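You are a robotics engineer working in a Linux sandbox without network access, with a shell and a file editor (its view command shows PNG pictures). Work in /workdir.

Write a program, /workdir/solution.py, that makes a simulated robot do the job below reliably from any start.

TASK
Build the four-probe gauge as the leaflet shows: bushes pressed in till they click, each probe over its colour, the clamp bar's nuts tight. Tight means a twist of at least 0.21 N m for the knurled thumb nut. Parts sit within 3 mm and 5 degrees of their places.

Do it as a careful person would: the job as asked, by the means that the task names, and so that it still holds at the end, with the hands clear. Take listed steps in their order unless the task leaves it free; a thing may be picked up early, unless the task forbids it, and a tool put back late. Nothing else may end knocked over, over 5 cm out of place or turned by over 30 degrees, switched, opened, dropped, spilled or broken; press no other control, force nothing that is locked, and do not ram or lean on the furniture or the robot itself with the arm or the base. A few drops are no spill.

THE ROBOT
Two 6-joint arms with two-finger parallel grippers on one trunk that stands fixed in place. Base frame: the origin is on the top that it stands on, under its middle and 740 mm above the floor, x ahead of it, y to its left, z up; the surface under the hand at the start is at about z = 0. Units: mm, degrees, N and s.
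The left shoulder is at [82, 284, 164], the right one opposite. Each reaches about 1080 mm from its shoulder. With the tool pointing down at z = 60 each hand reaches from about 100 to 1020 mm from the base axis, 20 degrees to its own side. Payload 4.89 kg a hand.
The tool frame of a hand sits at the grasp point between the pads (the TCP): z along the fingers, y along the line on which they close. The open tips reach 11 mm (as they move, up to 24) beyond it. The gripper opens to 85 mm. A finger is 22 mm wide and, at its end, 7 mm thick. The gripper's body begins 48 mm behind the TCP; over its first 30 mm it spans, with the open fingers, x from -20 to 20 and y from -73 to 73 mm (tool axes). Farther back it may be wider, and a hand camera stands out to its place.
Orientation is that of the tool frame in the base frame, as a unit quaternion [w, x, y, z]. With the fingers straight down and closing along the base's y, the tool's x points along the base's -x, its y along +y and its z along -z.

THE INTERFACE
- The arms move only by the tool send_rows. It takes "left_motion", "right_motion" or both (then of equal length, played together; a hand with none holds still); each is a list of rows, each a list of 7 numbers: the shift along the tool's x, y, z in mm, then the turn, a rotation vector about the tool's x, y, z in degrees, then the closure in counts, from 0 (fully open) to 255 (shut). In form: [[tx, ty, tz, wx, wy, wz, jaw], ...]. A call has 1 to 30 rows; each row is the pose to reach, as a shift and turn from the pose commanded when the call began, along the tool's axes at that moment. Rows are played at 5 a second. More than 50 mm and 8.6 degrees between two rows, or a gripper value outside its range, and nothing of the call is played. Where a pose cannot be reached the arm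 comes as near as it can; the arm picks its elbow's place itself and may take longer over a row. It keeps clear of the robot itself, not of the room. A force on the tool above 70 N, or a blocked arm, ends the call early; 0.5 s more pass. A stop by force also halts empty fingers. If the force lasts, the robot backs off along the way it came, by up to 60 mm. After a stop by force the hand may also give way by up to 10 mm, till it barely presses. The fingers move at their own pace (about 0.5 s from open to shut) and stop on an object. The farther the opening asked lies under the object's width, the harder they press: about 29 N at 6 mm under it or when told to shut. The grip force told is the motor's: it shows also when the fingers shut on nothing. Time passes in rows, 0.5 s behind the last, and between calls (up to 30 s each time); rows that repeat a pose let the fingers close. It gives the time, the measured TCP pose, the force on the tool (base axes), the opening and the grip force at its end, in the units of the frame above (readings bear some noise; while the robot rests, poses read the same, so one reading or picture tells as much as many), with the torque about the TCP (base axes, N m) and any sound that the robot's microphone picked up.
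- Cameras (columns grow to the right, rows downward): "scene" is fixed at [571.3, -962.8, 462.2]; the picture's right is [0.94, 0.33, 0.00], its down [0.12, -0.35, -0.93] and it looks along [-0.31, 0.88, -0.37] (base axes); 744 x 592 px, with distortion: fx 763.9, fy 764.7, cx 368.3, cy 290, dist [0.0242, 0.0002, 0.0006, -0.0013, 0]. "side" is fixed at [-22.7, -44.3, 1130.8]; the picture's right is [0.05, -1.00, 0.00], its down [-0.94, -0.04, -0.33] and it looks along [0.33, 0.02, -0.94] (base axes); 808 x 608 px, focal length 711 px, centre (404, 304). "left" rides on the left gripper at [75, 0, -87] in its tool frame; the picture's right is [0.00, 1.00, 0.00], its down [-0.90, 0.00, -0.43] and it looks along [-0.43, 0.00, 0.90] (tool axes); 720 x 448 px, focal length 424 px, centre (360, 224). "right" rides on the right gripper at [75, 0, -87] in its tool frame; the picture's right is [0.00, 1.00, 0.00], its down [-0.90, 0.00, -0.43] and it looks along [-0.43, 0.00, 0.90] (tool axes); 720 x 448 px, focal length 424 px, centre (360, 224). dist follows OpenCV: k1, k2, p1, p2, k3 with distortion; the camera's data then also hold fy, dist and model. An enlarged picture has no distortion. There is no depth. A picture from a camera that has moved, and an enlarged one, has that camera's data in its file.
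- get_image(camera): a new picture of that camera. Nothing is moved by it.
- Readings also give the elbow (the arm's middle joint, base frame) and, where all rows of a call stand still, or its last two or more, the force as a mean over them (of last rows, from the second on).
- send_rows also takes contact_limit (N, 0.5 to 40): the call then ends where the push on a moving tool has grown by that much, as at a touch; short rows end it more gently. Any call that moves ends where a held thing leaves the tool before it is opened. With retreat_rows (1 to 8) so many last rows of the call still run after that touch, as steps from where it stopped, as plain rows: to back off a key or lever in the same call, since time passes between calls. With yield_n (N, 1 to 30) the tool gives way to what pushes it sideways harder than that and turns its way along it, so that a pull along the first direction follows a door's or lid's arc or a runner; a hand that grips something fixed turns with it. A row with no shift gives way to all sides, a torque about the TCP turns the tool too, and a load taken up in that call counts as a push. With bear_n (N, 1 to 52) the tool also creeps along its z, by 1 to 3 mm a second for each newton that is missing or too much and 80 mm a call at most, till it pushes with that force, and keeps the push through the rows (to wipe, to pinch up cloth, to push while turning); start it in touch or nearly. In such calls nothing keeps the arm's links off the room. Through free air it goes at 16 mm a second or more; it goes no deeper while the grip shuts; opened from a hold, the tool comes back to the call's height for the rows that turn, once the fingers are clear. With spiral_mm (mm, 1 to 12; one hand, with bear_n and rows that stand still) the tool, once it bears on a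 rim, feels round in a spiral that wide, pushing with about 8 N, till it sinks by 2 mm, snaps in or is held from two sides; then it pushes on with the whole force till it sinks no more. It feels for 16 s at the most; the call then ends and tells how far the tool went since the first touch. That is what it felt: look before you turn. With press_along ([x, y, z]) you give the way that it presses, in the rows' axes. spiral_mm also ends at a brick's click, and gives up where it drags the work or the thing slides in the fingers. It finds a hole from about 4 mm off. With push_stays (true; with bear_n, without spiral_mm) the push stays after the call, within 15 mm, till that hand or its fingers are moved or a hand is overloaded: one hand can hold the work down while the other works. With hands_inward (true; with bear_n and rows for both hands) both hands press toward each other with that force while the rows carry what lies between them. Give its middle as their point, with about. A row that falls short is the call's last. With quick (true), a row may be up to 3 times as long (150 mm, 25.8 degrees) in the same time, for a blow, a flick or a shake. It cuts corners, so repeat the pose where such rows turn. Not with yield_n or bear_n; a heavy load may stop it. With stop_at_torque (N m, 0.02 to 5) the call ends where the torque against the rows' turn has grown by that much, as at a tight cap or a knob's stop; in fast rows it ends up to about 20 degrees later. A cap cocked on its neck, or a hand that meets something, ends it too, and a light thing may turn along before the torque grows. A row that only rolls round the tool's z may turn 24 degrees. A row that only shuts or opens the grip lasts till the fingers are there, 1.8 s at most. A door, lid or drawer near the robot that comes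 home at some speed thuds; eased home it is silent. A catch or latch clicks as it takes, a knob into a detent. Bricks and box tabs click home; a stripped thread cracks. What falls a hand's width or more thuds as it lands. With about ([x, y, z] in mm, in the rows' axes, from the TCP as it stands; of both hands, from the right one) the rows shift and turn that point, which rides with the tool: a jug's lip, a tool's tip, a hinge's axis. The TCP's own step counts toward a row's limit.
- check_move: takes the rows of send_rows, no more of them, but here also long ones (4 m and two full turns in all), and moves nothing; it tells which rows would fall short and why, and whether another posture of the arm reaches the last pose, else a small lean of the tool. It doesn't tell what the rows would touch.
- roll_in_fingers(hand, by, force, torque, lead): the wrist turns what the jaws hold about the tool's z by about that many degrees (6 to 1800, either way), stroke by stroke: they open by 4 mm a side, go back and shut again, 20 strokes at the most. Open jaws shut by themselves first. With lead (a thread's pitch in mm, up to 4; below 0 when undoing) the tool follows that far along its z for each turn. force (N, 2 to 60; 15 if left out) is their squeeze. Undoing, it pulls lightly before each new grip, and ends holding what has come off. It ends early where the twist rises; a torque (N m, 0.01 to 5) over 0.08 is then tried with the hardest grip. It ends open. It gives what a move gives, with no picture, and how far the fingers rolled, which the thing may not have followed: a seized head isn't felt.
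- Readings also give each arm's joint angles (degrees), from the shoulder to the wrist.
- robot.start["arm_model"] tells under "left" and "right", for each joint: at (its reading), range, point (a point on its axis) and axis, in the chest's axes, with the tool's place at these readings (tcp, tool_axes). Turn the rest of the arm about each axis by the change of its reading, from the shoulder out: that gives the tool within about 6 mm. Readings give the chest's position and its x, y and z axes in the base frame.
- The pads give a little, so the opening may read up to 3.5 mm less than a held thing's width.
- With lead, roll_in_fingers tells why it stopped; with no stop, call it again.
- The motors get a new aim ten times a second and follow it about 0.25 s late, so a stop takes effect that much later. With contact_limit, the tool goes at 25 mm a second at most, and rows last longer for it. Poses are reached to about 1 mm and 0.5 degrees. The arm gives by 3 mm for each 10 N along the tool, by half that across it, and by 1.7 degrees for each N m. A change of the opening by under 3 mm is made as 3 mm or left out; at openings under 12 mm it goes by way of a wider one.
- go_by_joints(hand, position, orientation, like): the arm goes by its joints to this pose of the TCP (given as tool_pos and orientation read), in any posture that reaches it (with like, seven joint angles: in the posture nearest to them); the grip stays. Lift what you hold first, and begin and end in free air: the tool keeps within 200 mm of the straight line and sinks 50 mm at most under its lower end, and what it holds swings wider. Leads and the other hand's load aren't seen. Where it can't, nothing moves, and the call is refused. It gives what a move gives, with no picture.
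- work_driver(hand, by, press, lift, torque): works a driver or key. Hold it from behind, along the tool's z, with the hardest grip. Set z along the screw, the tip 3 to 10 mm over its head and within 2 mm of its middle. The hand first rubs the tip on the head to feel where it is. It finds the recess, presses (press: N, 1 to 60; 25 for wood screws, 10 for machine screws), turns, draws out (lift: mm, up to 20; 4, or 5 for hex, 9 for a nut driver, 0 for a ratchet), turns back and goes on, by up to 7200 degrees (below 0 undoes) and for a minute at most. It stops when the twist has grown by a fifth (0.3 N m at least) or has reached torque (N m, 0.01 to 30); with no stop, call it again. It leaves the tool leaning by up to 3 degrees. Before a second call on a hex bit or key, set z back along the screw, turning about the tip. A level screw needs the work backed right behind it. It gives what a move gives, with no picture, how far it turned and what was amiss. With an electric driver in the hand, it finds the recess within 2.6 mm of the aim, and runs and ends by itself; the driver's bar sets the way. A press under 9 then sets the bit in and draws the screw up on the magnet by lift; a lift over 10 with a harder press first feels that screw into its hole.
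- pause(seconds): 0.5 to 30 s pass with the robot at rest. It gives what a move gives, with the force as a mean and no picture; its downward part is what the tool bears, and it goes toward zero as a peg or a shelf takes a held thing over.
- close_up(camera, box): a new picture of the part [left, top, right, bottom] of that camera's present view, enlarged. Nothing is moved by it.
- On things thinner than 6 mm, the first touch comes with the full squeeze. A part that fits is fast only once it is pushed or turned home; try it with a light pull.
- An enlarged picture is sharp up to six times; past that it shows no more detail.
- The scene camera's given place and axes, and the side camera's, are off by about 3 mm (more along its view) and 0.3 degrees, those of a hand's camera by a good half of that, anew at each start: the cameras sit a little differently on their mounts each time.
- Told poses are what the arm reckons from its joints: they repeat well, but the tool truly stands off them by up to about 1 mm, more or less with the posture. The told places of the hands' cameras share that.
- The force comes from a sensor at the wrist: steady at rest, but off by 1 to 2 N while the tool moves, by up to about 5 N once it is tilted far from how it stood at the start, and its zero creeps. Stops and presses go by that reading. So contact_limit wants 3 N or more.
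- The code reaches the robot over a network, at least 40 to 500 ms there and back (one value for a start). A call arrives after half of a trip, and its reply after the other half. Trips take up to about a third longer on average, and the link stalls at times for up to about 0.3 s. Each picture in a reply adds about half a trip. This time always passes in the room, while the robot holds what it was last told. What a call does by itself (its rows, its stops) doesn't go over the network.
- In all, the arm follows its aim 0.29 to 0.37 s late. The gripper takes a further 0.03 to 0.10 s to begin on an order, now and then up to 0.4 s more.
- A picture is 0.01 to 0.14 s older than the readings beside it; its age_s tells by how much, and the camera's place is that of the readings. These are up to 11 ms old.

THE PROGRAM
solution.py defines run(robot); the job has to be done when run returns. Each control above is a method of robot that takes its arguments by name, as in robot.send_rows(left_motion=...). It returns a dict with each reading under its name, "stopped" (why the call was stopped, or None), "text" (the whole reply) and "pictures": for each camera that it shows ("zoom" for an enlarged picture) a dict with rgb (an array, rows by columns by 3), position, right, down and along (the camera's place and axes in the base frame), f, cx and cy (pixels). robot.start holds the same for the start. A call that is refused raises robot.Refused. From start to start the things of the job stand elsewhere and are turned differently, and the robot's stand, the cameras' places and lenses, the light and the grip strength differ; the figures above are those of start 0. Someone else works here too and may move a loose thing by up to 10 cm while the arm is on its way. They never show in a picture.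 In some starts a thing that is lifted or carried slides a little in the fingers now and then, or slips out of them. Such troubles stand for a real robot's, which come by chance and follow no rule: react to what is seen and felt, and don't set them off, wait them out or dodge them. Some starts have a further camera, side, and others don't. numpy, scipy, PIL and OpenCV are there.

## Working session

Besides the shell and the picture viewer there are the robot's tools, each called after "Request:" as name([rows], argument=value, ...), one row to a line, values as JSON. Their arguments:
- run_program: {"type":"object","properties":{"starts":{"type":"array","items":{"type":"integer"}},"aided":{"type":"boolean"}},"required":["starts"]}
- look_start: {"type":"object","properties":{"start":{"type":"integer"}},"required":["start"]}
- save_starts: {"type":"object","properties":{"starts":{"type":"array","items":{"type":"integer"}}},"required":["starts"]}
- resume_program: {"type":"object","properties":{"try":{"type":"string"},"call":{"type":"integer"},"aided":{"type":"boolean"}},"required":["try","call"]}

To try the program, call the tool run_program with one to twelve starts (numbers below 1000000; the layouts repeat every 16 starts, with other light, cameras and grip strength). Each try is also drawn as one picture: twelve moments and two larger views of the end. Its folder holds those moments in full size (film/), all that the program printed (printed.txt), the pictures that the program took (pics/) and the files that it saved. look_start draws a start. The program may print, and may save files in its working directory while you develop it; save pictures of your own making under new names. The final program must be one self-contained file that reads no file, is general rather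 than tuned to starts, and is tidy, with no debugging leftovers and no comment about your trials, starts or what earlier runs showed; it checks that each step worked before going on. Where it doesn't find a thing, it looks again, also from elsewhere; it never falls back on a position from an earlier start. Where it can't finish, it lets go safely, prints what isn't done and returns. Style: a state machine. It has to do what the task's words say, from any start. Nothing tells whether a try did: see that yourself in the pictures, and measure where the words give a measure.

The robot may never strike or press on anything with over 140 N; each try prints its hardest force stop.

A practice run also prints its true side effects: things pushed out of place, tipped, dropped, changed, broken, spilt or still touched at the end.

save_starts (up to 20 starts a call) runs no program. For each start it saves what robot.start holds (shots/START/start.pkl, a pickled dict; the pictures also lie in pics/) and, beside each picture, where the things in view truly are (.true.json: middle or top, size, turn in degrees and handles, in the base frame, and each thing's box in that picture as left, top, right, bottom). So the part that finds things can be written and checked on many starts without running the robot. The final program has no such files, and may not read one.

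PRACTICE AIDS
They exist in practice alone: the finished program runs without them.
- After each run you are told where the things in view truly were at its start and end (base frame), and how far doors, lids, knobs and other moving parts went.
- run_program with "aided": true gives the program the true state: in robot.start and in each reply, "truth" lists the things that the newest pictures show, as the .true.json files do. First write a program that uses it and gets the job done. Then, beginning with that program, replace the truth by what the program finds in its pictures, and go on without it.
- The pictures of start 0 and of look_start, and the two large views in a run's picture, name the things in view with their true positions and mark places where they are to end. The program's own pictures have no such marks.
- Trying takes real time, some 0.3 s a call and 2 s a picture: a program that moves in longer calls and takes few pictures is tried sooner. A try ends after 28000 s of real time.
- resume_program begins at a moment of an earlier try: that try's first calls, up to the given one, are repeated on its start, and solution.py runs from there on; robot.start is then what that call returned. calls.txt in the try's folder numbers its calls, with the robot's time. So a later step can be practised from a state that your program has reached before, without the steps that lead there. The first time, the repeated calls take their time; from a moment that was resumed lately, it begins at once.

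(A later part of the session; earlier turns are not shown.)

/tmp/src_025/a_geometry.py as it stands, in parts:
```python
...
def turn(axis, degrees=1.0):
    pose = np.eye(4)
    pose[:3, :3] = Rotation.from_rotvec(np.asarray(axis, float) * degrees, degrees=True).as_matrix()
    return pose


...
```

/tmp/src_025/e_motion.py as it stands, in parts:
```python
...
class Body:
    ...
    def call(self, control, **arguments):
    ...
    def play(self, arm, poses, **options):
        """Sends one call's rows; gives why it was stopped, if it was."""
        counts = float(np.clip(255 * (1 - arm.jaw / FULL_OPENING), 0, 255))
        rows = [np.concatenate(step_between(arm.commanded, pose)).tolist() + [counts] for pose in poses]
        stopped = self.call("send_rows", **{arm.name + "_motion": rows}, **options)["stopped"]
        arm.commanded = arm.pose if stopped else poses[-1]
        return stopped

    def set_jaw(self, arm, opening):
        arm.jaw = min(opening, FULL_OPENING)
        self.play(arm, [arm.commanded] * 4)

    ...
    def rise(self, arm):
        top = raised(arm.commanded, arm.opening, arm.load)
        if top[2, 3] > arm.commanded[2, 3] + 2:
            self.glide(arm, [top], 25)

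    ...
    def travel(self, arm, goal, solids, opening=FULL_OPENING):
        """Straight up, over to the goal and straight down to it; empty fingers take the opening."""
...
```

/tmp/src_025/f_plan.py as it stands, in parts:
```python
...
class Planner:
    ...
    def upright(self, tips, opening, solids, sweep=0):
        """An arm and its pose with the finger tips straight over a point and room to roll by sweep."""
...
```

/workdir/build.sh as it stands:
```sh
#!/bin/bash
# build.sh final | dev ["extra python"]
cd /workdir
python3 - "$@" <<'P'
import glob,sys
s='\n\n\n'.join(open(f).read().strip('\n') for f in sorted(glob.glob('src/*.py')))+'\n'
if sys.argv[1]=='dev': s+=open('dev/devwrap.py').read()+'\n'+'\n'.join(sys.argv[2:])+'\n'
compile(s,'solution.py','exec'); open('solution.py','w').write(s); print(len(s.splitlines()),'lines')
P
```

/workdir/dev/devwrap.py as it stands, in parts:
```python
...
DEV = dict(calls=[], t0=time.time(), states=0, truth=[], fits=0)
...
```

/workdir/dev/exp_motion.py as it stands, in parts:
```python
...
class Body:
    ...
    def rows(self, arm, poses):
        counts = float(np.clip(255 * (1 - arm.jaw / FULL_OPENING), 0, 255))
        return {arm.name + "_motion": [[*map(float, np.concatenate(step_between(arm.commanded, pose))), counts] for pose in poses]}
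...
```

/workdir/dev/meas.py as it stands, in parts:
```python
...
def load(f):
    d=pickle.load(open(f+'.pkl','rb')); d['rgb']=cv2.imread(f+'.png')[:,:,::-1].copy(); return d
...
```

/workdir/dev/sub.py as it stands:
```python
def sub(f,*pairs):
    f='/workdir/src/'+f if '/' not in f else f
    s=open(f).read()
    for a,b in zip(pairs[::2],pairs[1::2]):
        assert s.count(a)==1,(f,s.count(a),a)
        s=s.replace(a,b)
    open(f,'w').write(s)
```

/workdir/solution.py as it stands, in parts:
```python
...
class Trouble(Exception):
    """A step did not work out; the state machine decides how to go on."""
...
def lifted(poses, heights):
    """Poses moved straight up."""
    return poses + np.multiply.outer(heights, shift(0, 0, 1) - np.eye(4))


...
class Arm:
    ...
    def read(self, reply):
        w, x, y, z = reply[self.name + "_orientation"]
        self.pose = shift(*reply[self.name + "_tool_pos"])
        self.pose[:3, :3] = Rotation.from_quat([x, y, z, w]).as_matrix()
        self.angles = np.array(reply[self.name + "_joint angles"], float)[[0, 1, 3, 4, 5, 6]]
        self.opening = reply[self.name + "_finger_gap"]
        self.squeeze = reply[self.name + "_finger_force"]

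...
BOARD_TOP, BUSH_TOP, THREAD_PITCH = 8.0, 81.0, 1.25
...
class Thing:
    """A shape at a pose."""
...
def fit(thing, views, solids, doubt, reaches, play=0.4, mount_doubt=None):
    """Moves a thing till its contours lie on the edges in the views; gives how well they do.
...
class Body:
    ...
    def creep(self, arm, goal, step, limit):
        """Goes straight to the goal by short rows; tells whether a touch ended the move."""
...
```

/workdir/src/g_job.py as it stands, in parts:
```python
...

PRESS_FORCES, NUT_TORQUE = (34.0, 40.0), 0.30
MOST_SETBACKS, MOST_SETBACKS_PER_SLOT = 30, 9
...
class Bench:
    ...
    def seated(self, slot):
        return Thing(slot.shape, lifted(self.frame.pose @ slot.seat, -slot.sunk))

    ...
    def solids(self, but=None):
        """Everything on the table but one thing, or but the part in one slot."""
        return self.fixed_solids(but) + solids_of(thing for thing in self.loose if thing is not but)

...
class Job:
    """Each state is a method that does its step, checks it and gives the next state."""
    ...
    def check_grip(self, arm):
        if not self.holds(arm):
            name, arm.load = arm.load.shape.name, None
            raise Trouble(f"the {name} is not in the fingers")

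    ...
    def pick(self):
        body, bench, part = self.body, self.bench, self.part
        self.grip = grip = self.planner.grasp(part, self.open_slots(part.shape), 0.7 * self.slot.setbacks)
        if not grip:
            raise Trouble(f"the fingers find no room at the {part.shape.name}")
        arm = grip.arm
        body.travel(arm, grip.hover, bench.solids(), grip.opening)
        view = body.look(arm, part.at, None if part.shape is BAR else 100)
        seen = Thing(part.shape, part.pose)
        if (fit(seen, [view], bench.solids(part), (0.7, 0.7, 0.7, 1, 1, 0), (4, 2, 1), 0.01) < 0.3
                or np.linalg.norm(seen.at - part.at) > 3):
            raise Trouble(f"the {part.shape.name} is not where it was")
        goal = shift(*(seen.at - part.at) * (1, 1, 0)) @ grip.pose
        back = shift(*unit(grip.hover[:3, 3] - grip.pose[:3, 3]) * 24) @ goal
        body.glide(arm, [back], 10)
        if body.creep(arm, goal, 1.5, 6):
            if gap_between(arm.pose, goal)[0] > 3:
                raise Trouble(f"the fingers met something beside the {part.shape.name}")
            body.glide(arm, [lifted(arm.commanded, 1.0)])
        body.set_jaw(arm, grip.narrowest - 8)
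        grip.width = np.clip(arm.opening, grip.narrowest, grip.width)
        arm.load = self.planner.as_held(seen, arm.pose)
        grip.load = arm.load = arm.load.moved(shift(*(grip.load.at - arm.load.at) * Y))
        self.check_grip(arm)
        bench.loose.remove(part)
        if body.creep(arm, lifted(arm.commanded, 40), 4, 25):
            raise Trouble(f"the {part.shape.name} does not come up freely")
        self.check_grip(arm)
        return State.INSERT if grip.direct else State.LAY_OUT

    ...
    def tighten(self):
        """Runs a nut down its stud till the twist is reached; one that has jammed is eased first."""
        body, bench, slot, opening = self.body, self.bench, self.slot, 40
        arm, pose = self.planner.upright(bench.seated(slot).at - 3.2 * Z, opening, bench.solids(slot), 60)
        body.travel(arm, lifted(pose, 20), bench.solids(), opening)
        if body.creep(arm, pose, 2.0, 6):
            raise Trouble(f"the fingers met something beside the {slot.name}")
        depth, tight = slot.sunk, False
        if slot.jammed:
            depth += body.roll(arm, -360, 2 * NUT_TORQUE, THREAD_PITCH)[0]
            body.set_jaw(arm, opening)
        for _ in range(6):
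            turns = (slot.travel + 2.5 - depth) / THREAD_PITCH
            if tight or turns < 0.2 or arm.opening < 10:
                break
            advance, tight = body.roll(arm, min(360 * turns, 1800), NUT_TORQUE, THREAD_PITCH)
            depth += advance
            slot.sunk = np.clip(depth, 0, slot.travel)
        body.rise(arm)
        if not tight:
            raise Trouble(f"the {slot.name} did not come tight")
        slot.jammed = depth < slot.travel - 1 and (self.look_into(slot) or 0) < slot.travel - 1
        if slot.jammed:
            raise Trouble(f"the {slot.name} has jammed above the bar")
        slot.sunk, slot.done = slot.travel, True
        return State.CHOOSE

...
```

View /workdir/v/green.png

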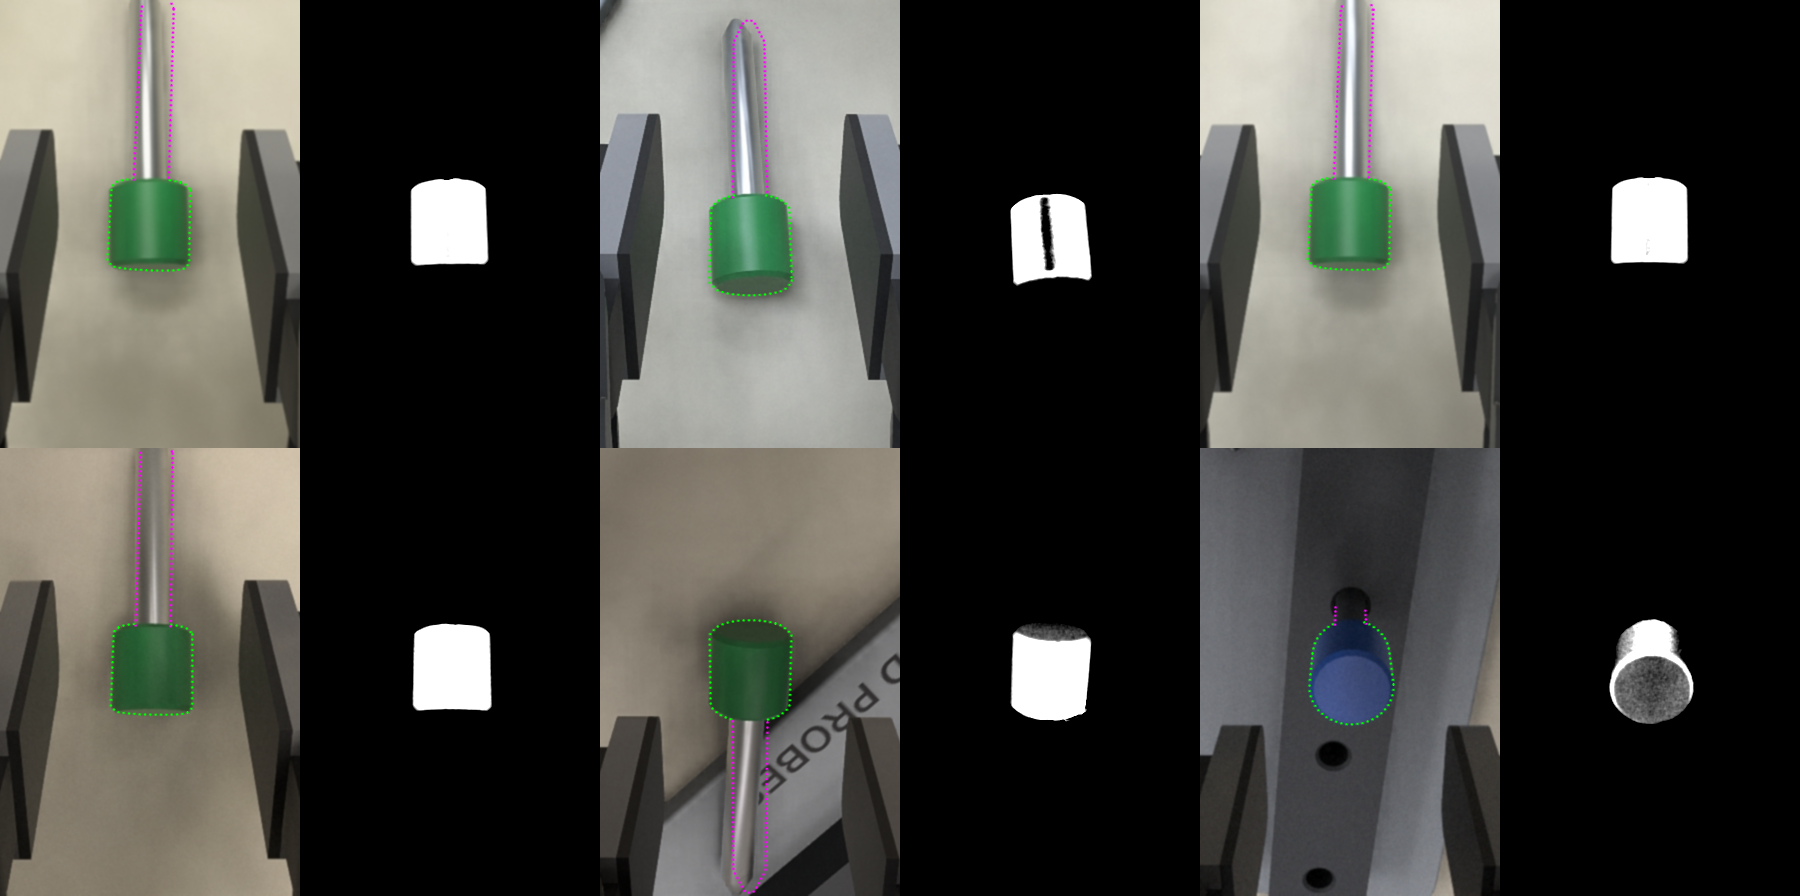

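```bash
cd /workdir && cat > dev/around.py <<'P'
import sys,glob,cv2,numpy as np,os
# around.py run : shows the pictures before and after each re-survey
run=sys.argv[1]; fs=sorted(f for f in glob.glob(f'/workdir/runs/{run}/pics/*.png') if not os.path.basename(f).startswith('000'))
names=[os.path.basename(f)[:-4] for f in fs]
calls=[l.split() for l in open(f'/workdir/runs/{run}/calls.txt')]; pc=[c for c in calls if c[3] in('get_image','close_up')]
z=['zoom' in n for n in names]; rows=[]
for i in range(21,len(z)-12):
    if z[i-1] and not any(z[i:i+12]) or (not z[i-1] and 0):
        print('survey at',names[i],'call',pc[i][0],'t',pc[i][1],'previous picture call',pc[i-1][0])
        nxt=next((j for j in range(i,len(z)) if z[j]),len(z)-3)
        rows.append(np.hstack([cv2.resize(cv2.imread(fs[j]),(400,250),interpolation=cv2.INTER_AREA) for j in (i-2,i-1,nxt,nxt+1)]))
cv2.imwrite(f'/workdir/v/around_{run}.png',np.vstack(rows))
P
python3 dev/around.py 027_start211; python3 dev/around.py 027_start209; python3 -c "
import cv2,numpy as np
cv2.imwrite('/workdir/v/ar.png',np.vstack([cv2.imread('/workdir/v/around_027_start%d.png'%k) for k in (211,209)]))"
```

```text
survey at 333_left call 289 t 719.0 previous picture call 281
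survey at 084_left call 64 t 189.7 previous picture call 57
survey at 131_left call 105 t 294.4 previous picture call 97
survey at 429_left call 382 t 985.9 previous picture call 379
survey at 675_right call 618 t 1704.3 previous picture call 610
```

View /workdir/v/ar.png

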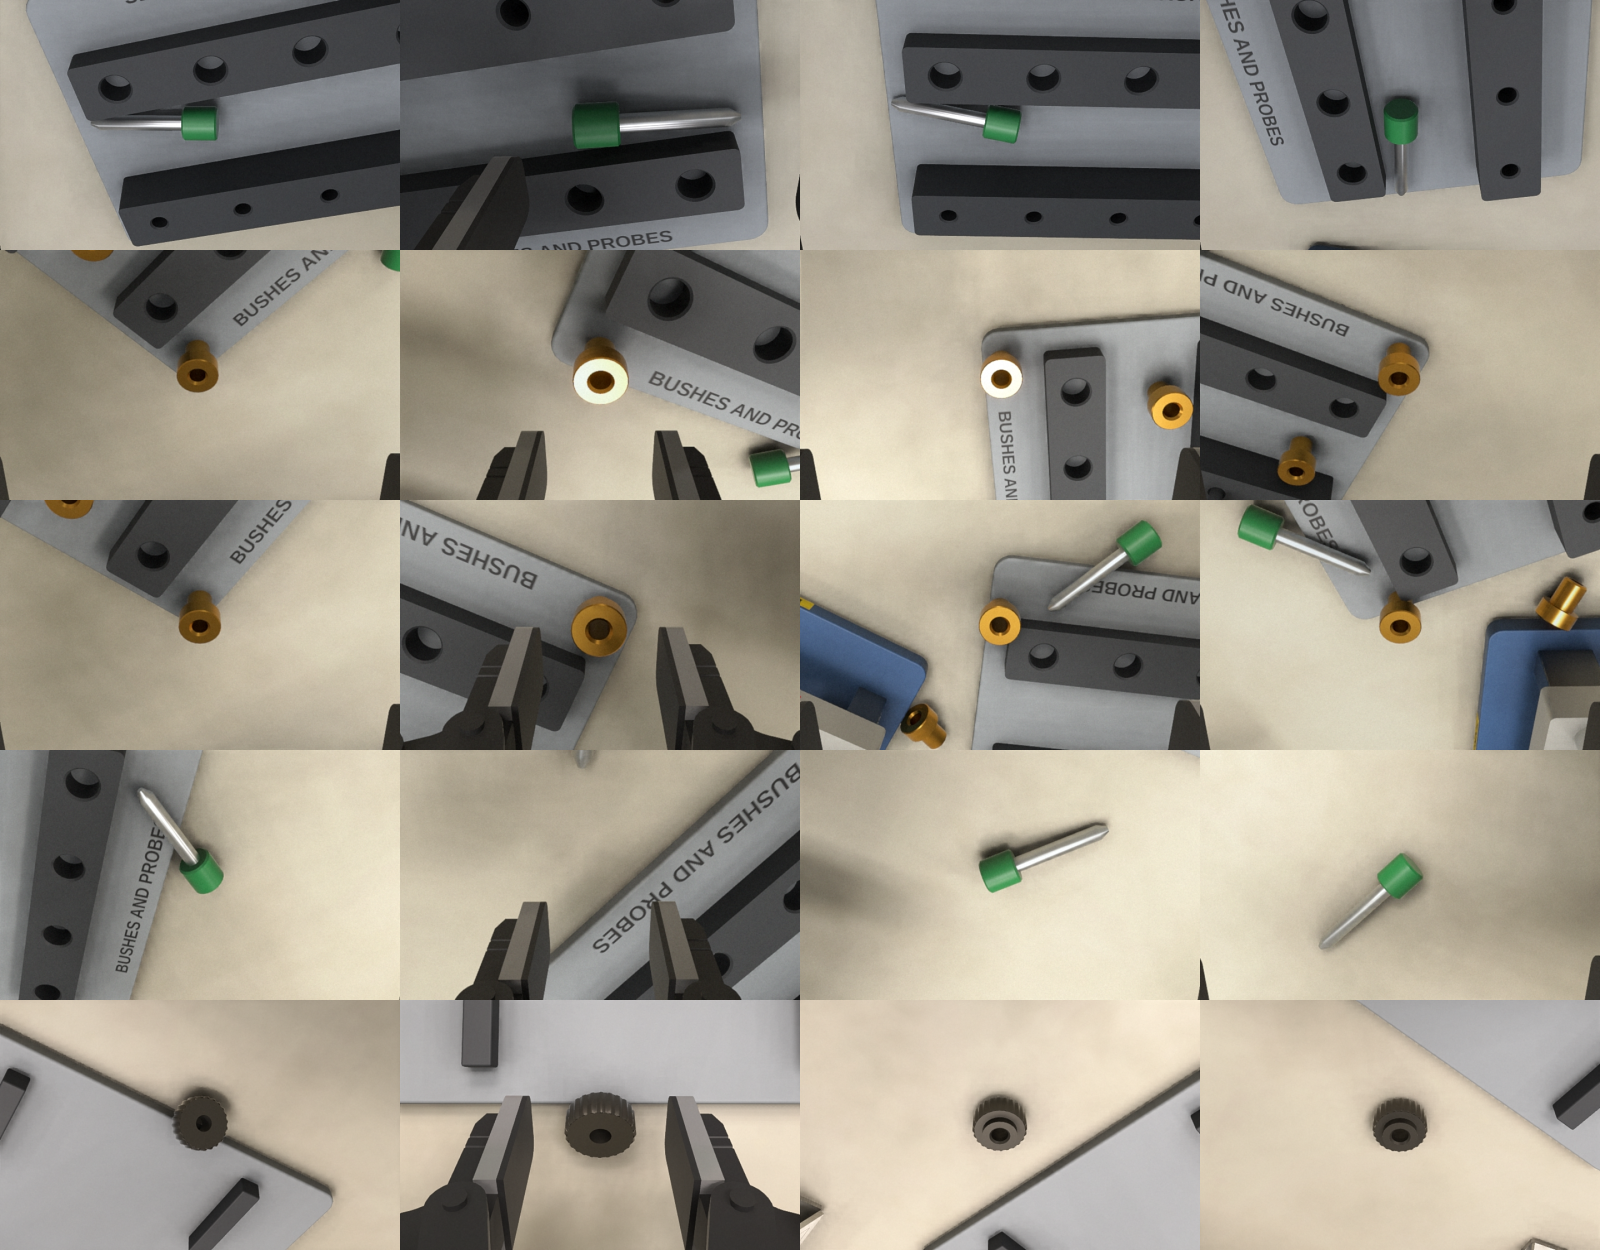

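```bash
cd /workdir && export OMP_NUM_THREADS=1 OPENBLAS_NUM_THREADS=1 && cp solution.py /workdir/dev/final_v2.py && python3 - <<'P'
exec(open('/workdir/dev/sub.py').read())
sub('g_job.py',
"""        seen = Thing(part.shape, part.pose)
        if (fit(seen, [view], bench.solids(part), (0.7, 0.7, 0.7, 1, 1, 0), (4, 2, 1), 0.01) < 0.3
""",
"""        # Less is asked of a probe, whose steel shaft hardly shows against the table.
        seen, least = Thing(part.shape, part.pose), 0.16 if part.shape.kind == "probe" else 0.3
        if (fit(seen, [view], bench.solids(part), (0.7, 0.7, 0.7, 1, 1, 0), (4, 2, 1), 0.01) < least
""",
"""        if body.creep(arm, lifted(arm.commanded, 40), 4, 25):
            raise Trouble(f"the {part.shape.name} does not come up freely")
        self.check_grip(arm)
""",
"""        stopped = body.creep(arm, lifted(arm.commanded, 40), 4, 25)
        self.check_grip(arm)
        if stopped:
            raise Trouble(f"the {part.shape.name} does not come up freely")
""")
P
ls runs/025_start101/state_0[4]*; tail -32 runs/025_start101/log.txt | cut -c1-260; python3 - <<'P'
import pickle
f=open('/workdir/runs/025_start101/calls.pkl','rb'); L=[]
try:
    while 1: L.append(pickle.load(f))
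except EOFError: pass
for n,kw,r in L:
    if n=='roll_in_fingers': print(kw, r['stopped'], r.get('left_wrist_torque'), r.get('right_wrist_torque'))
t=[r['truth'] for n,kw,r in L if r.get('truth')][-1]
print([x for x in t if 'nut' in x['name']])
P
```

```text
runs/025_start101/state_0405_pick.pkl
runs/025_start101/state_0412_insert.pkl
runs/025_start101/state_0429_confirm.pkl
runs/025_start101/state_0431_tighten.pkl
runs/025_start101/state_0438_finish.pkl
[ 399  1700s] STATE examine nut at -102 mm
[ 405  1724s]       fit refit q 0.69 moved [-0.9  0.4 -0. ] 0.2deg bar board [ 260.  -327.4   -0. ] tilt 0 (err [-1.   0.6 -0. ] true tilt 0)
[ 405  1725s]       part 0.78 nut [ 358.7 -333.    13.8] tilt 43 (err [-0.7  0.1  0.3] true tilt 42)
[ 405  1725s]       part 0.76 nut [ 358.7 -332.9   13.7] tilt 43 (err [-0.7  0.1  0.2] true tilt 42)
[ 405  1725s] STATE pick nut at -102 mm
[ 405  1725s]       grasp 0.2s right cost 0.7 direct True w 28.0 open 41.0 tilt 20 lean 23 camside True at [ 2.   0.  16.5] tcp [ 366.22 -333.42   28.58]
[ 408  1741s]       fit pick q 0.71 moved [ 0.7 -0.  -0.3] 0.4deg nut [ 359.4 -333.    13.5] tilt 43 (err [0.  0.1 0. ] true tilt 42)
[ 410  1751s]     send_rows right {'contact_limit': 6} [366.9, -333.9, 28.5] F [0.3, -0.6, -0.5] gap 40.7 0.1  
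[ 412  1763s]     send_rows right {'contact_limit': 25} [366.7, -333.9, 68.1] F [-0.5, 0.4, -1.3] gap 27.4 35.4  
[ 412  1763s] STATE insert nut at -102 mm
[ 415  1780s]       fit refit q 0.54 moved [ 1.2 -1.2 -0. ] 0.2deg frame [271.4 -85.8  -0. ] tilt 0 (err [ 0.4 -0.8 -0. ] true tilt 0)
[ 416  1782s]       load [ 1.89 -0.47 16.92] axis [-0.4   0.   -0.92] lean 23.5 [0.87, 0.35] nut [169.4 -99.6 167.8] tilt 0 (err [0.4 0.4 0.8] true tilt 1)
[ 418  1789s]       fit refit q 0.54 moved [ 0.1 -0.1 -0. ] 0.0deg frame [271.5 -85.9  -0. ] tilt 0 (err [ 0.5 -0.9 -0. ] true tilt 0)
[ 419  1792s]       load [ 1.96 -0.47 16.84] axis [-0.4   0.   -0.92] lean 23.5 [0.78, 0.2] nut [ 170.3 -100.7  152.8] tilt 0 (err [0.3 0.3 0.8] true tilt 1)
[ 421  1806s]     send_rows right {'contact_limit': 7} [169.1, -104.9, 153.8] F [-0.4, -1.2, 0.5] gap 27.4 35.5 STOP stopped in row 12 (right hand): the force on the tool changed by as much as was asked; the commanded pose now lies on the row's line, as far al
[ 423  1821s]     send_rows right {'contact_limit': 4} [169.5, -104.8, 154.7] F [-1.6, -1.6, -0.1] gap 27.4 34.9 STOP stopped in row 7 (right hand): the force on the tool changed by as much as was asked; the commanded pose now lies on the row's line, as far al
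[ 425  1837s]     send_rows right {'contact_limit': 4} [168.6, -105.0, 155.6] F [-0.1, -1.1, -0.9] gap 27.4 35.1 STOP stopped in row 7 (right hand): the force on the tool changed by as much as was asked; the commanded pose now lies on the row's line, as far al
[ 429  1855s] STATE confirm nut at -102 mm
[ 431  1860s]       fit refit q 0.50 moved [-1.1 -0.2 -0.1] 0.1deg frame [270.4 -86.2  -0.1] tilt 0 (err [-0.6 -1.2 -0.1] true tilt 0)
[ 431  1860s]       fit depth_in q 0.19 moved [-0.1 -0.4 -2.2] 0.1deg nut [ 169.3 -101.1  127.3] tilt 0 (err [ 0.3 -1.1 -9.7] true tilt 0)
[ 431  1860s]       fit depth_in q 0.91 moved [0.3 0.7 3.2] 1.9deg nut [ 169.8 -100.   136.4] tilt 2 (err [ 0.8 -0.1 -0.6] true tilt 0)
[ 431  1860s]       fit depth_in q 0.92 moved [ 0.3  0.6 -0.4] 1.9deg nut [ 169.8 -100.1  136.5] tilt 2 (err [ 0.7 -0.2 -0.5] true tilt 0)
[ 431  1860s] STATE tighten nut at -102 mm
[ 434  1871s]     send_rows right {'contact_limit': 6} [169.4, -100.3, 155.8] F [0.5, -0.2, 0.5] gap 40.0 0.0  
[ 435  2026s]     roll_in_fingers right {'hand': 'right', 'by': 1800.0, 'torque': 0.3, 'lead': 1.25} [169.9, -100.2, 151.5] F [0.9, 0.4, -0.2] gap 41.1 0.1  
[ 435  2026s]        rolled 1080.0 7
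[ 436  2156s]     roll_in_fingers right {'hand': 'right', 'by': 1800.0, 'torque': 0.3, 'lead': 1.25} [170.1, -100.5, 148.5] F [1.3, 0.2, -0.9] gap 41.1 0.1  
[ 436  2156s]        rolled 900.0 6
[ 437  2222s]     roll_in_fingers right {'hand': 'right', 'by': 900.0, 'torque': 0.3, 'lead': 1.25} [170.3, -100.3, 147.6] F [1.2, -0.4, -1.2] gap 41.1 0.1 STOP the twist at the wrist rose to the torque asked for 
[ 437  2222s]        rolled 201.0 4
[ 438  2224s] STATE choose nut at -102 mm
[ 438  2224s] STATE finish None
{'hand': 'right', 'by': 1800.0, 'torque': 0.3, 'lead': 1.25} None [0.0, -0.01, 0.0] [0.04, 0.07, 0.01]
{'hand': 'right', 'by': 1800.0, 'torque': 0.3, 'lead': 1.25} None [0.02, 0.02, 0.01] [-0.1, 0.13, 0.01]
{'hand': 'right', 'by': 1020.0, 'torque': 0.3, 'lead': 1.25} the twist at the wrist rose to the torque asked for [0.02, -0.09, 0.0] [-0.07, 0.16, 0.0]
{'hand': 'right', 'by': 1800.0, 'torque': 0.3, 'lead': 1.25} None [0.1, 0.01, 0.02] [-0.02, 0.11, 0.01]
{'hand': 'right', 'by': 1800.0, 'torque': 0.3, 'lead': 1.25} None [0.1, -0.03, 0.02] [0.0, 0.18, 0.0]
{'hand': 'right', 'by': 900.0, 'torque': 0.3, 'lead': 1.25} the twist at the wrist rose to the torque asked for [0.11, -0.04, 0.03] [0.09, 0.17, 0.01]
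[{'name': 'knurled thumb nut', 'centre': [170.0, -101.0, 127.0], 'size': [28.0, 28.0, 15.0], 'yaw': 55.0, 'tilt': 0, 'foot_top_z': [120.0, 135.0]}, {'name': 'knurled thumb nut', 'centre': [371.0, -71.0, 127.0], 'size': [28.0, 28.0, 15.0], 'yaw': 50.0, 'tilt': 0, 'foot_top_z': [120.0, 135.0]}]
```

```bash
cd /workdir && cat > dev/twist.py <<'P'
RESUME='/workdir/runs/025_start101/state_0438_finish.pkl'
def _twist(self):
    body, bench = self.body, self.bench
    for slot in bench.slots[-2:]:
        arm, pose = self.planner.upright(bench.seated(slot).at - 3.2 * Z, 40, bench.solids(slot), 60)
        body.travel(arm, lifted(pose, 20), bench.solids(), 40); body.creep(arm, pose, 2.0, 6)
        def state():
            r = body.call('pause', seconds=0.6); tz = r[arm.name + '_wrist_torque'][2]
            body.call('get_image', camera=arm.name)
            t = min((t for t in DEV['truth'] if 'nut' in t['name']), key=lambda t: np.linalg.norm(np.subtract(t['centre'], pose[:3, 3])))
            return tz, t['yaw']
        zero, yaw0 = state(); body.set_jaw(arm, 0); start = arm.commanded; out = []
        for d in (0, 1, 2, 3, 4, 5, 6, 7, 8):
            body.play(arm, [start @ turn(Z, d)] * 2); tz, yaw = state(); out.append((d, round(tz - zero, 2), yaw - yaw0))
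            if abs(tz - zero) > 0.4: break
        print(slot.name, 'hand turn, twist, nut turn:', out)
        body.set_jaw(arm, 40); body.rise(arm)
Job.finish = _twist
P
./build.sh dev "$(cat dev/twist.py)"
```

```text
2236 lines
```

Request:
resume_program(try="025_start101", call=438, aided=true)

```text
start 101: the program ran to its end; ended at 1454 s after 70 calls; force stops 0; side effects: none; picture: runs/028_start101/film.png
truly, at the start (base frame, mm): gauge frame middle [271.0, -85.0, 67.0], turned 8.0 degrees; red gauge probe middle [266.0, 255.0, 15.0], turned 14.0 degrees; yellow gauge probe middle [319.0, 254.0, 48.0], turned -90.0 degrees; green gauge probe middle [355.0, 75.0, 12.0], turned -14.0 degrees; blue gauge probe middle [318.0, 206.0, 45.0], turned -90.0 degrees; red clamp bar middle [306.0, -330.0, 37.0], turned -93.0 degrees; brass guide bush middle [184.0, 139.0, 21.0], turned -116.0 degrees; brass guide bush middle [363.0, 266.0, 21.0], turned 142.0 degrees; brass guide bush middle [189.0, 93.0, 21.0], turned 134.0 degrees; brass guide bush middle [273.0, 139.0, 21.0], turned -159.0 degrees; knurled thumb nut middle [358.0, -333.0, 12.0], turned 22.0 degrees; knurled thumb nut middle [207.0, -333.0, 16.0], turned 58.0 degrees; leaflet middle [525.0, -75.0, 133.0], turned -88.0 degrees; bush board middle [273.0, 182.0, 17.0], turned -90.0 degrees; clamp bar board middle [261.0, -328.0, 10.0], turned -93.0 degrees
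truly, at the end (base frame, mm): gauge frame middle [270.0, -86.0, 67.0], turned 9.0 degrees; red gauge probe middle [211.0, -95.0, 68.0], turned -13.0 degrees; yellow gauge probe middle [250.0, -89.0, 59.0], turned -96.0 degrees; green gauge probe middle [290.0, -83.0, 65.0], turned 26.0 degrees; blue gauge probe middle [330.0, -77.0, 62.0], turned -150.0 degrees; red clamp bar middle [270.0, -86.0, 129.0], turned 9.0 degrees; brass guide bush middle [211.0, -95.0, 69.0], turned -110.0 degrees; brass guide bush middle [330.0, -77.0, 69.0], turned 123.0 degrees; brass guide bush middle [251.0, -89.0, 69.0], turned 131.0 degrees; brass guide bush middle [290.0, -83.0, 69.0], turned -157.0 degrees; knurled thumb nut middle [170.0, -101.0, 127.0], turned 54.0 degrees; knurled thumb nut middle [371.0, -71.0, 127.0], turned 47.0 degrees; leaflet middle [525.0, -75.0, 133.0], turned -88.0 degrees; bush board middle [273.0, 182.0, 17.0], turned -90.0 degrees; clamp bar board middle [261.0, -328.0, 10.0], turned -93.0 degrees
nut at -102 mm hand turn, twist, nut turn: [(0, 0.1, 0.0), (1, 0.18, 0.0), (2, 0.23, -1.0), (3, 0.16, -1.0), (4, 0.22, -1.0), (5, -0.03, -1.0), (6, 0.15, -1.0), (7, 0.04, -1.0), (8, 0.15, -1.0)]
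nut at +102 mm hand turn, twist, nut turn: [(0, 0.21, 0.0), (1, 0.27, -1.0), (2, 0.13, -1.0), (3, 0.24, -1.0), (4, 0.21, -2.0), (5, 0.16, -2.0), (6, 0.18, -2.0), (7, 0.27, -3.0), (8, 0.19, -3.0)]
calls 70, setbacks 0, real 1293s
```

```bash
cd /workdir && grep -h "roll_in" runs/00*/log.txt runs/00*/printed.txt 2>/dev/null | cut -c1-220 | head -20; cat > dev/twist.py <<'P'
RESUME='/workdir/runs/025_start101/state_0438_finish.pkl'
def _twist(self):
    body, bench = self.body, self.bench
    for slot in bench.slots[-1:]:
        arm, pose = self.planner.upright(bench.seated(slot).at - 3.2 * Z, 40, bench.solids(slot), 60)
        body.travel(arm, lifted(pose, 20), bench.solids(), 40); body.creep(arm, pose, 2.0, 6)
        def state():
            body.call('get_image', camera=arm.name)
            t = min((t for t in DEV['truth'] if 'nut' in t['name']), key=lambda t: np.linalg.norm(np.subtract(t['centre'], pose[:3, 3])))
            return t['yaw'], [t['yaw'] for t in DEV['truth'] if 'frame' in t['name']]
        print('start', state())
        for by, torque in ((90, 0.15), (90, 0.21), (90, 0.25), (90, 0.30), (-90, 0.8), (180, 0.05), (180, 0.1), (180, 0.15), (180, 0.21), (180, 0.25), (180, 0.3), (180, 0.35), (180, 0.4), (180, 0.5), (180, 0.6)):
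            r = body.call('roll_in_fingers', hand=arm.name, by=by, torque=torque, lead=float(np.copysign(1.25, by)))
            arm.commanded, arm.jaw = arm.pose, arm.opening
            if by < 0: body.set_jaw(arm, 40)
            print(by, torque, 'rolled', r['fingers rolled'], r.get('strokes'), (r['stopped'] or '')[:90], r.get('heard'), state())
        print(r['text'][:1500])
        body.set_jaw(arm, 40); body.rise(arm)
Job.finish = _twist
P
./build.sh dev "$(cat dev/twist.py)"
```

```text
2237 lines
```

Request:
resume_program(try="025_start101", call=438, aided=true)

```text
start 101: the program ran to its end; ended at 1596 s after 37 calls; force stops 0; side effects: none; picture: runs/029_start101/film.png
truly, at the start (base frame, mm): gauge frame middle [271.0, -85.0, 67.0], turned 8.0 degrees; red gauge probe middle [266.0, 255.0, 15.0], turned 14.0 degrees; yellow gauge probe middle [319.0, 254.0, 48.0], turned -90.0 degrees; green gauge probe middle [355.0, 75.0, 12.0], turned -14.0 degrees; blue gauge probe middle [318.0, 206.0, 45.0], turned -90.0 degrees; red clamp bar middle [306.0, -330.0, 37.0], turned -93.0 degrees; brass guide bush middle [184.0, 139.0, 21.0], turned -116.0 degrees; brass guide bush middle [363.0, 266.0, 21.0], turned 142.0 degrees; brass guide bush middle [189.0, 93.0, 21.0], turned 134.0 degrees; brass guide bush middle [273.0, 139.0, 21.0], turned -159.0 degrees; knurled thumb nut middle [358.0, -333.0, 12.0], turned 22.0 degrees; knurled thumb nut middle [207.0, -333.0, 16.0], turned 58.0 degrees; leaflet middle [525.0, -75.0, 133.0], turned -88.0 degrees; bush board middle [273.0, 182.0, 17.0], turned -90.0 degrees; clamp bar board middle [261.0, -328.0, 10.0], turned -93.0 degrees
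truly, at the end (base frame, mm): gauge frame middle [270.0, -86.0, 67.0], turned 8.0 degrees; red gauge probe middle [211.0, -95.0, 68.0], turned -13.0 degrees; yellow gauge probe middle [251.0, -89.0, 59.0], turned -96.0 degrees; green gauge probe middle [290.0, -83.0, 65.0], turned 26.0 degrees; blue gauge probe middle [330.0, -78.0, 62.0], turned -151.0 degrees; red clamp bar middle [270.0, -87.0, 129.0], turned 8.0 degrees; brass guide bush middle [211.0, -95.0, 69.0], turned -110.0 degrees; brass guide bush middle [330.0, -78.0, 69.0], turned 122.0 degrees; brass guide bush middle [251.0, -89.0, 69.0], turned 131.0 degrees; brass guide bush middle [290.0, -83.0, 69.0], turned -157.0 degrees; knurled thumb nut middle [170.0, -101.0, 127.0], turned 55.0 degrees; knurled thumb nut middle [371.0, -72.0, 127.0], turned 49.0 degrees; leaflet middle [525.0, -75.0, 133.0], turned -88.0 degrees; bush board middle [273.0, 182.0, 17.0], turned -90.0 degrees; clamp bar board middle [261.0, -328.0, 10.0], turned -93.0 degrees
start (50.0, [9.0])
90 0.15 rolled 0.0 2 the twist at the wrist rose to the torque asked for None (49.0, [9.0])
90 0.21 rolled 0.0 2 the twist at the wrist rose to the torque asked for None (49.0, [8.0])
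90 0.25 rolled 0.0 2 the twist at the wrist rose to the torque asked for None (49.0, [8.0])
90 0.3 rolled 0.0 2 the twist at the wrist rose to the torque asked for None (49.0, [8.0])
-90 0.8 rolled -90.0 2  None (102.0, [8.0])
180 0.05 rolled 8.0 2 the twist at the wrist rose to the torque asked for None (78.0, [8.0])
180 0.1 rolled 1.0 2 the twist at the wrist rose to the torque asked for None (73.0, [8.0])
180 0.15 rolled 0.0 2 the twist at the wrist rose to the torque asked for None (68.0, [8.0])
180 0.21 rolled 1.0 2 the twist at the wrist rose to the torque asked for None (62.0, [8.0])
180 0.25 rolled 0.0 2 the twist at the wrist rose to the torque asked for None (54.0, [8.0])
180 0.3 rolled 0.0 2 the twist at the wrist rose to the torque asked for None (52.0, [8.0])
180 0.35 rolled 150.0 4 the twist at the wrist rose to the torque asked for None (51.0, [8.0])
180 0.4 rolled 180.0 3  None (50.0, [8.0])
180 0.5 rolled 180.0 2  None (49.0, [8.0])
180 0.6 rolled 180.0 2  None (49.0, [8.0])
clock: 1591.4
left_tool_pos: [320.6, 609.0, 271.5]
left_orientation: [0.0, 0.0, 1.0, 0.002]
left_wrist_force: [0.1, -1.0, 1.4]
left_mean force: [-0.14, -0.83, 1.45]
left_wrist_torque: [0.15, 0.0, 0.04]
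left_finger_gap: 85.1
left_finger_force: 0.0
left_joint angles: [-60.5, -27.9, 0.0, 121.8, 94.0, 90.1, -60.5]
left_elbow: [-31.8, 243.1, 540.0]
right_tool_pos: [372.0, -71.5, 150.0]
right_orientation: [0.0, 0.725, 0.689, -0.009]
right_wrist_force: [0.4, -0.3, -1.2]
right_mean force: [0.34, -0.12, -0.83]
right_wrist_torque: [0.06, 0.05, 0.0]
right_finger_gap: 41.4
right_finger_force: 0.1
right_joint angles: [31.7, 1.7, 0.0, 118.0, 118.7, 90.3, 124.5]
right_elbow: [67.0, -407.0, 588.9]
chest position: [0.1, 0.0, 163.9]
chest axes: [[1.0, 0.0, 0.0], [0.0, 1.0, 0.0], [0.0, 0.0, 1.0]]
fingers rolled: 180.0
strokes: 2
calls 37, setbacks 0, real 355s
```

```bash
cd /workdir && grep -l "come tight" runs/*/log.txt runs/*/printed.txt; python3 - <<'P'
import glob,re
rows=[]
for f in sorted(glob.glob('runs/0[0-2]*/log.txt')):
    L=open(f).read().split('\n'); cur=None; grip={}
    for l in L:
        m=re.search(r"send_rows (\w+) \{'contact_limit': 25\}.*gap ([\d.]+) ([\d.]+)",l)
        if m and float(m.group(2))>20: grip[m.group(1)]=float(m.group(3))
        if 'STATE' in l:
            if cur and cur['r']: rows.append((grip.get(cur['arm'],0),f.split('/')[1],cur['r'],cur['t']))
            cur={'r':[], 't':False} if 'STATE tighten' in l else None
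        elif cur is not None:
            m=re.search(r'roll_in_fingers (\w+)',l)
            if m: cur['arm']=m.group(1); cur['t']='rose to' in l
            m=re.search(r'rolled ([-\d.]+) (\d+)',l)
            if m: cur['r'].append((int(float(m.group(1))),int(m.group(2))))
for r in sorted(rows): print(r[0],r[1],sum(a for a,b in r[2]),r[2][-1],r[3])
P
```

```text
runs/015_start1/log.txt
runs/015_start6/log.txt
runs/022_start41/log.txt
runs/015_start1/printed.txt
runs/015_start6/printed.txt
runs/022_start41/printed.txt
17.0 015_start6 1710 (760, 6) False
17.0 020_start14 2138 (128, 3) True
18.0 016_start9 2183 (303, 4) True
19.4 015_start6 1650 (620, 5) False
19.9 022_start40 2175 (255, 4) True
20.2 015_start6 482 (482, 5) True
20.2 015_start6 531 (531, 6) True
20.2 016_start9 2211 (361, 5) True
21.6 020_start14 2232 (262, 4) True
22.2 020_start15 2188 (128, 3) True
23.4 022_start41 2880 (130, 3) False
24.0 022_start40 2185 (255, 4) True
24.1 020_start2 2211 (361, 5) True
24.2 020_start13 2381 (421, 8) True
24.3 015_start1 2162 (162, 3) False
24.3 020_start2 2173 (253, 4) True
25.3 016_start10 2193 (303, 4) True
25.7 015_start5 2207 (217, 4) True
25.9 022_start47 2191 (131, 3) True
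26.0 025_start102 2174 (224, 4) True
26.1 015_start7 2157 (127, 3) True
26.4 015_start5 2147 (307, 4) True
26.6 016_start10 2154 (304, 4) True
26.6 025_start102 2185 (275, 4) True
26.8 015_start7 2145 (295, 4) True
26.9 020_start13 2155 (305, 4) True
27.1 020_start15 2171 (181, 4) True
27.2 015_start1 28 (28, 2) True
27.2 015_start1 2154 (304, 4) True
27.3 025_start104 2201 (361, 5) True
27.3 025_start104 2211 (361, 5) True
27.9 022_start0 2233 (383, 5) True
28.2 022_start0 2146 (306, 4) True
28.2 023_start41 2236 (226, 4) True
28.5 022_start41 2187 (127, 3) True
28.7 022_start41 0 (0, 0) False
28.7 022_start41 2880 (130, 3) False
28.8 016_start11 2232 (382, 5) True
28.9 022_start47 2162 (182, 4) True
29.0 016_start11 2211 (361, 5) True
29.2 022_start39 2179 (129, 3) True
29.5 022_start39 2129 (129, 3) True
29.8 020_start3 2232 (382, 5) True
30.1 020_start3 2198 (148, 3) True
30.7 025_start106 2207 (227, 4) True
31.3 025_start105 2151 (311, 4) True
31.6 025_start105 2165 (125, 3) True
33.5 020_start4 2223 (253, 4) True
33.8 022_start4 2167 (227, 4) True
34.0 022_start4 2218 (258, 4) True
34.1 025_start109 2152 (302, 4) True
34.6 025_start110 2246 (226, 4) True
34.9 025_start109 2225 (225, 4) True
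35.1 025_start106 2211 (361, 5) True
35.4 025_start101 2241 (381, 5) True
35.4 025_start101 2181 (201, 4) True
35.4 025_start110 2173 (303, 4) True
35.8 022_start42 2194 (254, 4) True
35.9 022_start33 2183 (253, 4) True
36.0 022_start42 2228 (228, 4) True
36.2 022_start33 2178 (128, 3) True
39.5 025_start100 2224 (254, 4) True
39.8 016_start8 2188 (278, 4) True
39.9 016_start8 2234 (304, 4) True
40.4 025_start100 2169 (229, 4) True
43.0 020_start12 2206 (306, 4) True
43.2 020_start12 2232 (382, 5) True
```

```bash
cd /workdir && export OMP_NUM_THREADS=1 OPENBLAS_NUM_THREADS=1 && python3 - <<'P'
exec(open('/workdir/dev/sub.py').read())
sub('g_job.py',
"PRESS_FORCES, NUT_TORQUE = (34.0, 40.0), 0.30",
"PRESS_FORCES, NUT_TORQUE, LEAST_NUT_TORQUE = (34.0, 40.0), 0.30, 0.25",
"""        depth, tight = slot.sunk, False
""",
"""        depth, tight = slot.sunk, False
        # On a nut that is down already the pads may have slipped, so a smaller margin has to do.
        torque = LEAST_NUT_TORQUE if depth > slot.travel - 1 else NUT_TORQUE
""",
"min(360 * turns, 1800), NUT_TORQUE, THREAD_PITCH)", "min(360 * turns, 1800), torque, THREAD_PITCH)")
P
./build.sh final; diff dev/final_v2.py solution.py
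```

```text
2085 lines
1548c1548
< PRESS_FORCES, NUT_TORQUE = (34.0, 40.0), 0.30
---
> PRESS_FORCES, NUT_TORQUE, LEAST_NUT_TORQUE = (34.0, 40.0), 0.30, 0.25
1893,1894c1893,1895
<         seen = Thing(part.shape, part.pose)
<         if (fit(seen, [view], bench.solids(part), (0.7, 0.7, 0.7, 1, 1, 0), (4, 2, 1), 0.01) < 0.3
---
>         # Less is asked of a probe, whose steel shaft hardly shows against the table.
>         seen, least = Thing(part.shape, part.pose), 0.16 if part.shape.kind == "probe" else 0.3
>         if (fit(seen, [view], bench.solids(part), (0.7, 0.7, 0.7, 1, 1, 0), (4, 2, 1), 0.01) < least
1910,1911c1911
<         if body.creep(arm, lifted(arm.commanded, 40), 4, 25):
<             raise Trouble(f"the {part.shape.name} does not come up freely")
---
>         stopped = body.creep(arm, lifted(arm.commanded, 40), 4, 25)
1912a1913,1914
>         if stopped:
>             raise Trouble(f"the {part.shape.name} does not come up freely")
2038a2041,2042
>         # On a nut that is down already the pads may have slipped, so a smaller margin has to do.
>         torque = LEAST_NUT_TORQUE if depth > slot.travel - 1 else NUT_TORQUE
2046c2050
<             advance, tight = body.roll(arm, min(360 * turns, 1800), NUT_TORQUE, THREAD_PITCH)
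---
>             advance, tight = body.roll(arm, min(360 * turns, 1800), torque, THREAD_PITCH)
```

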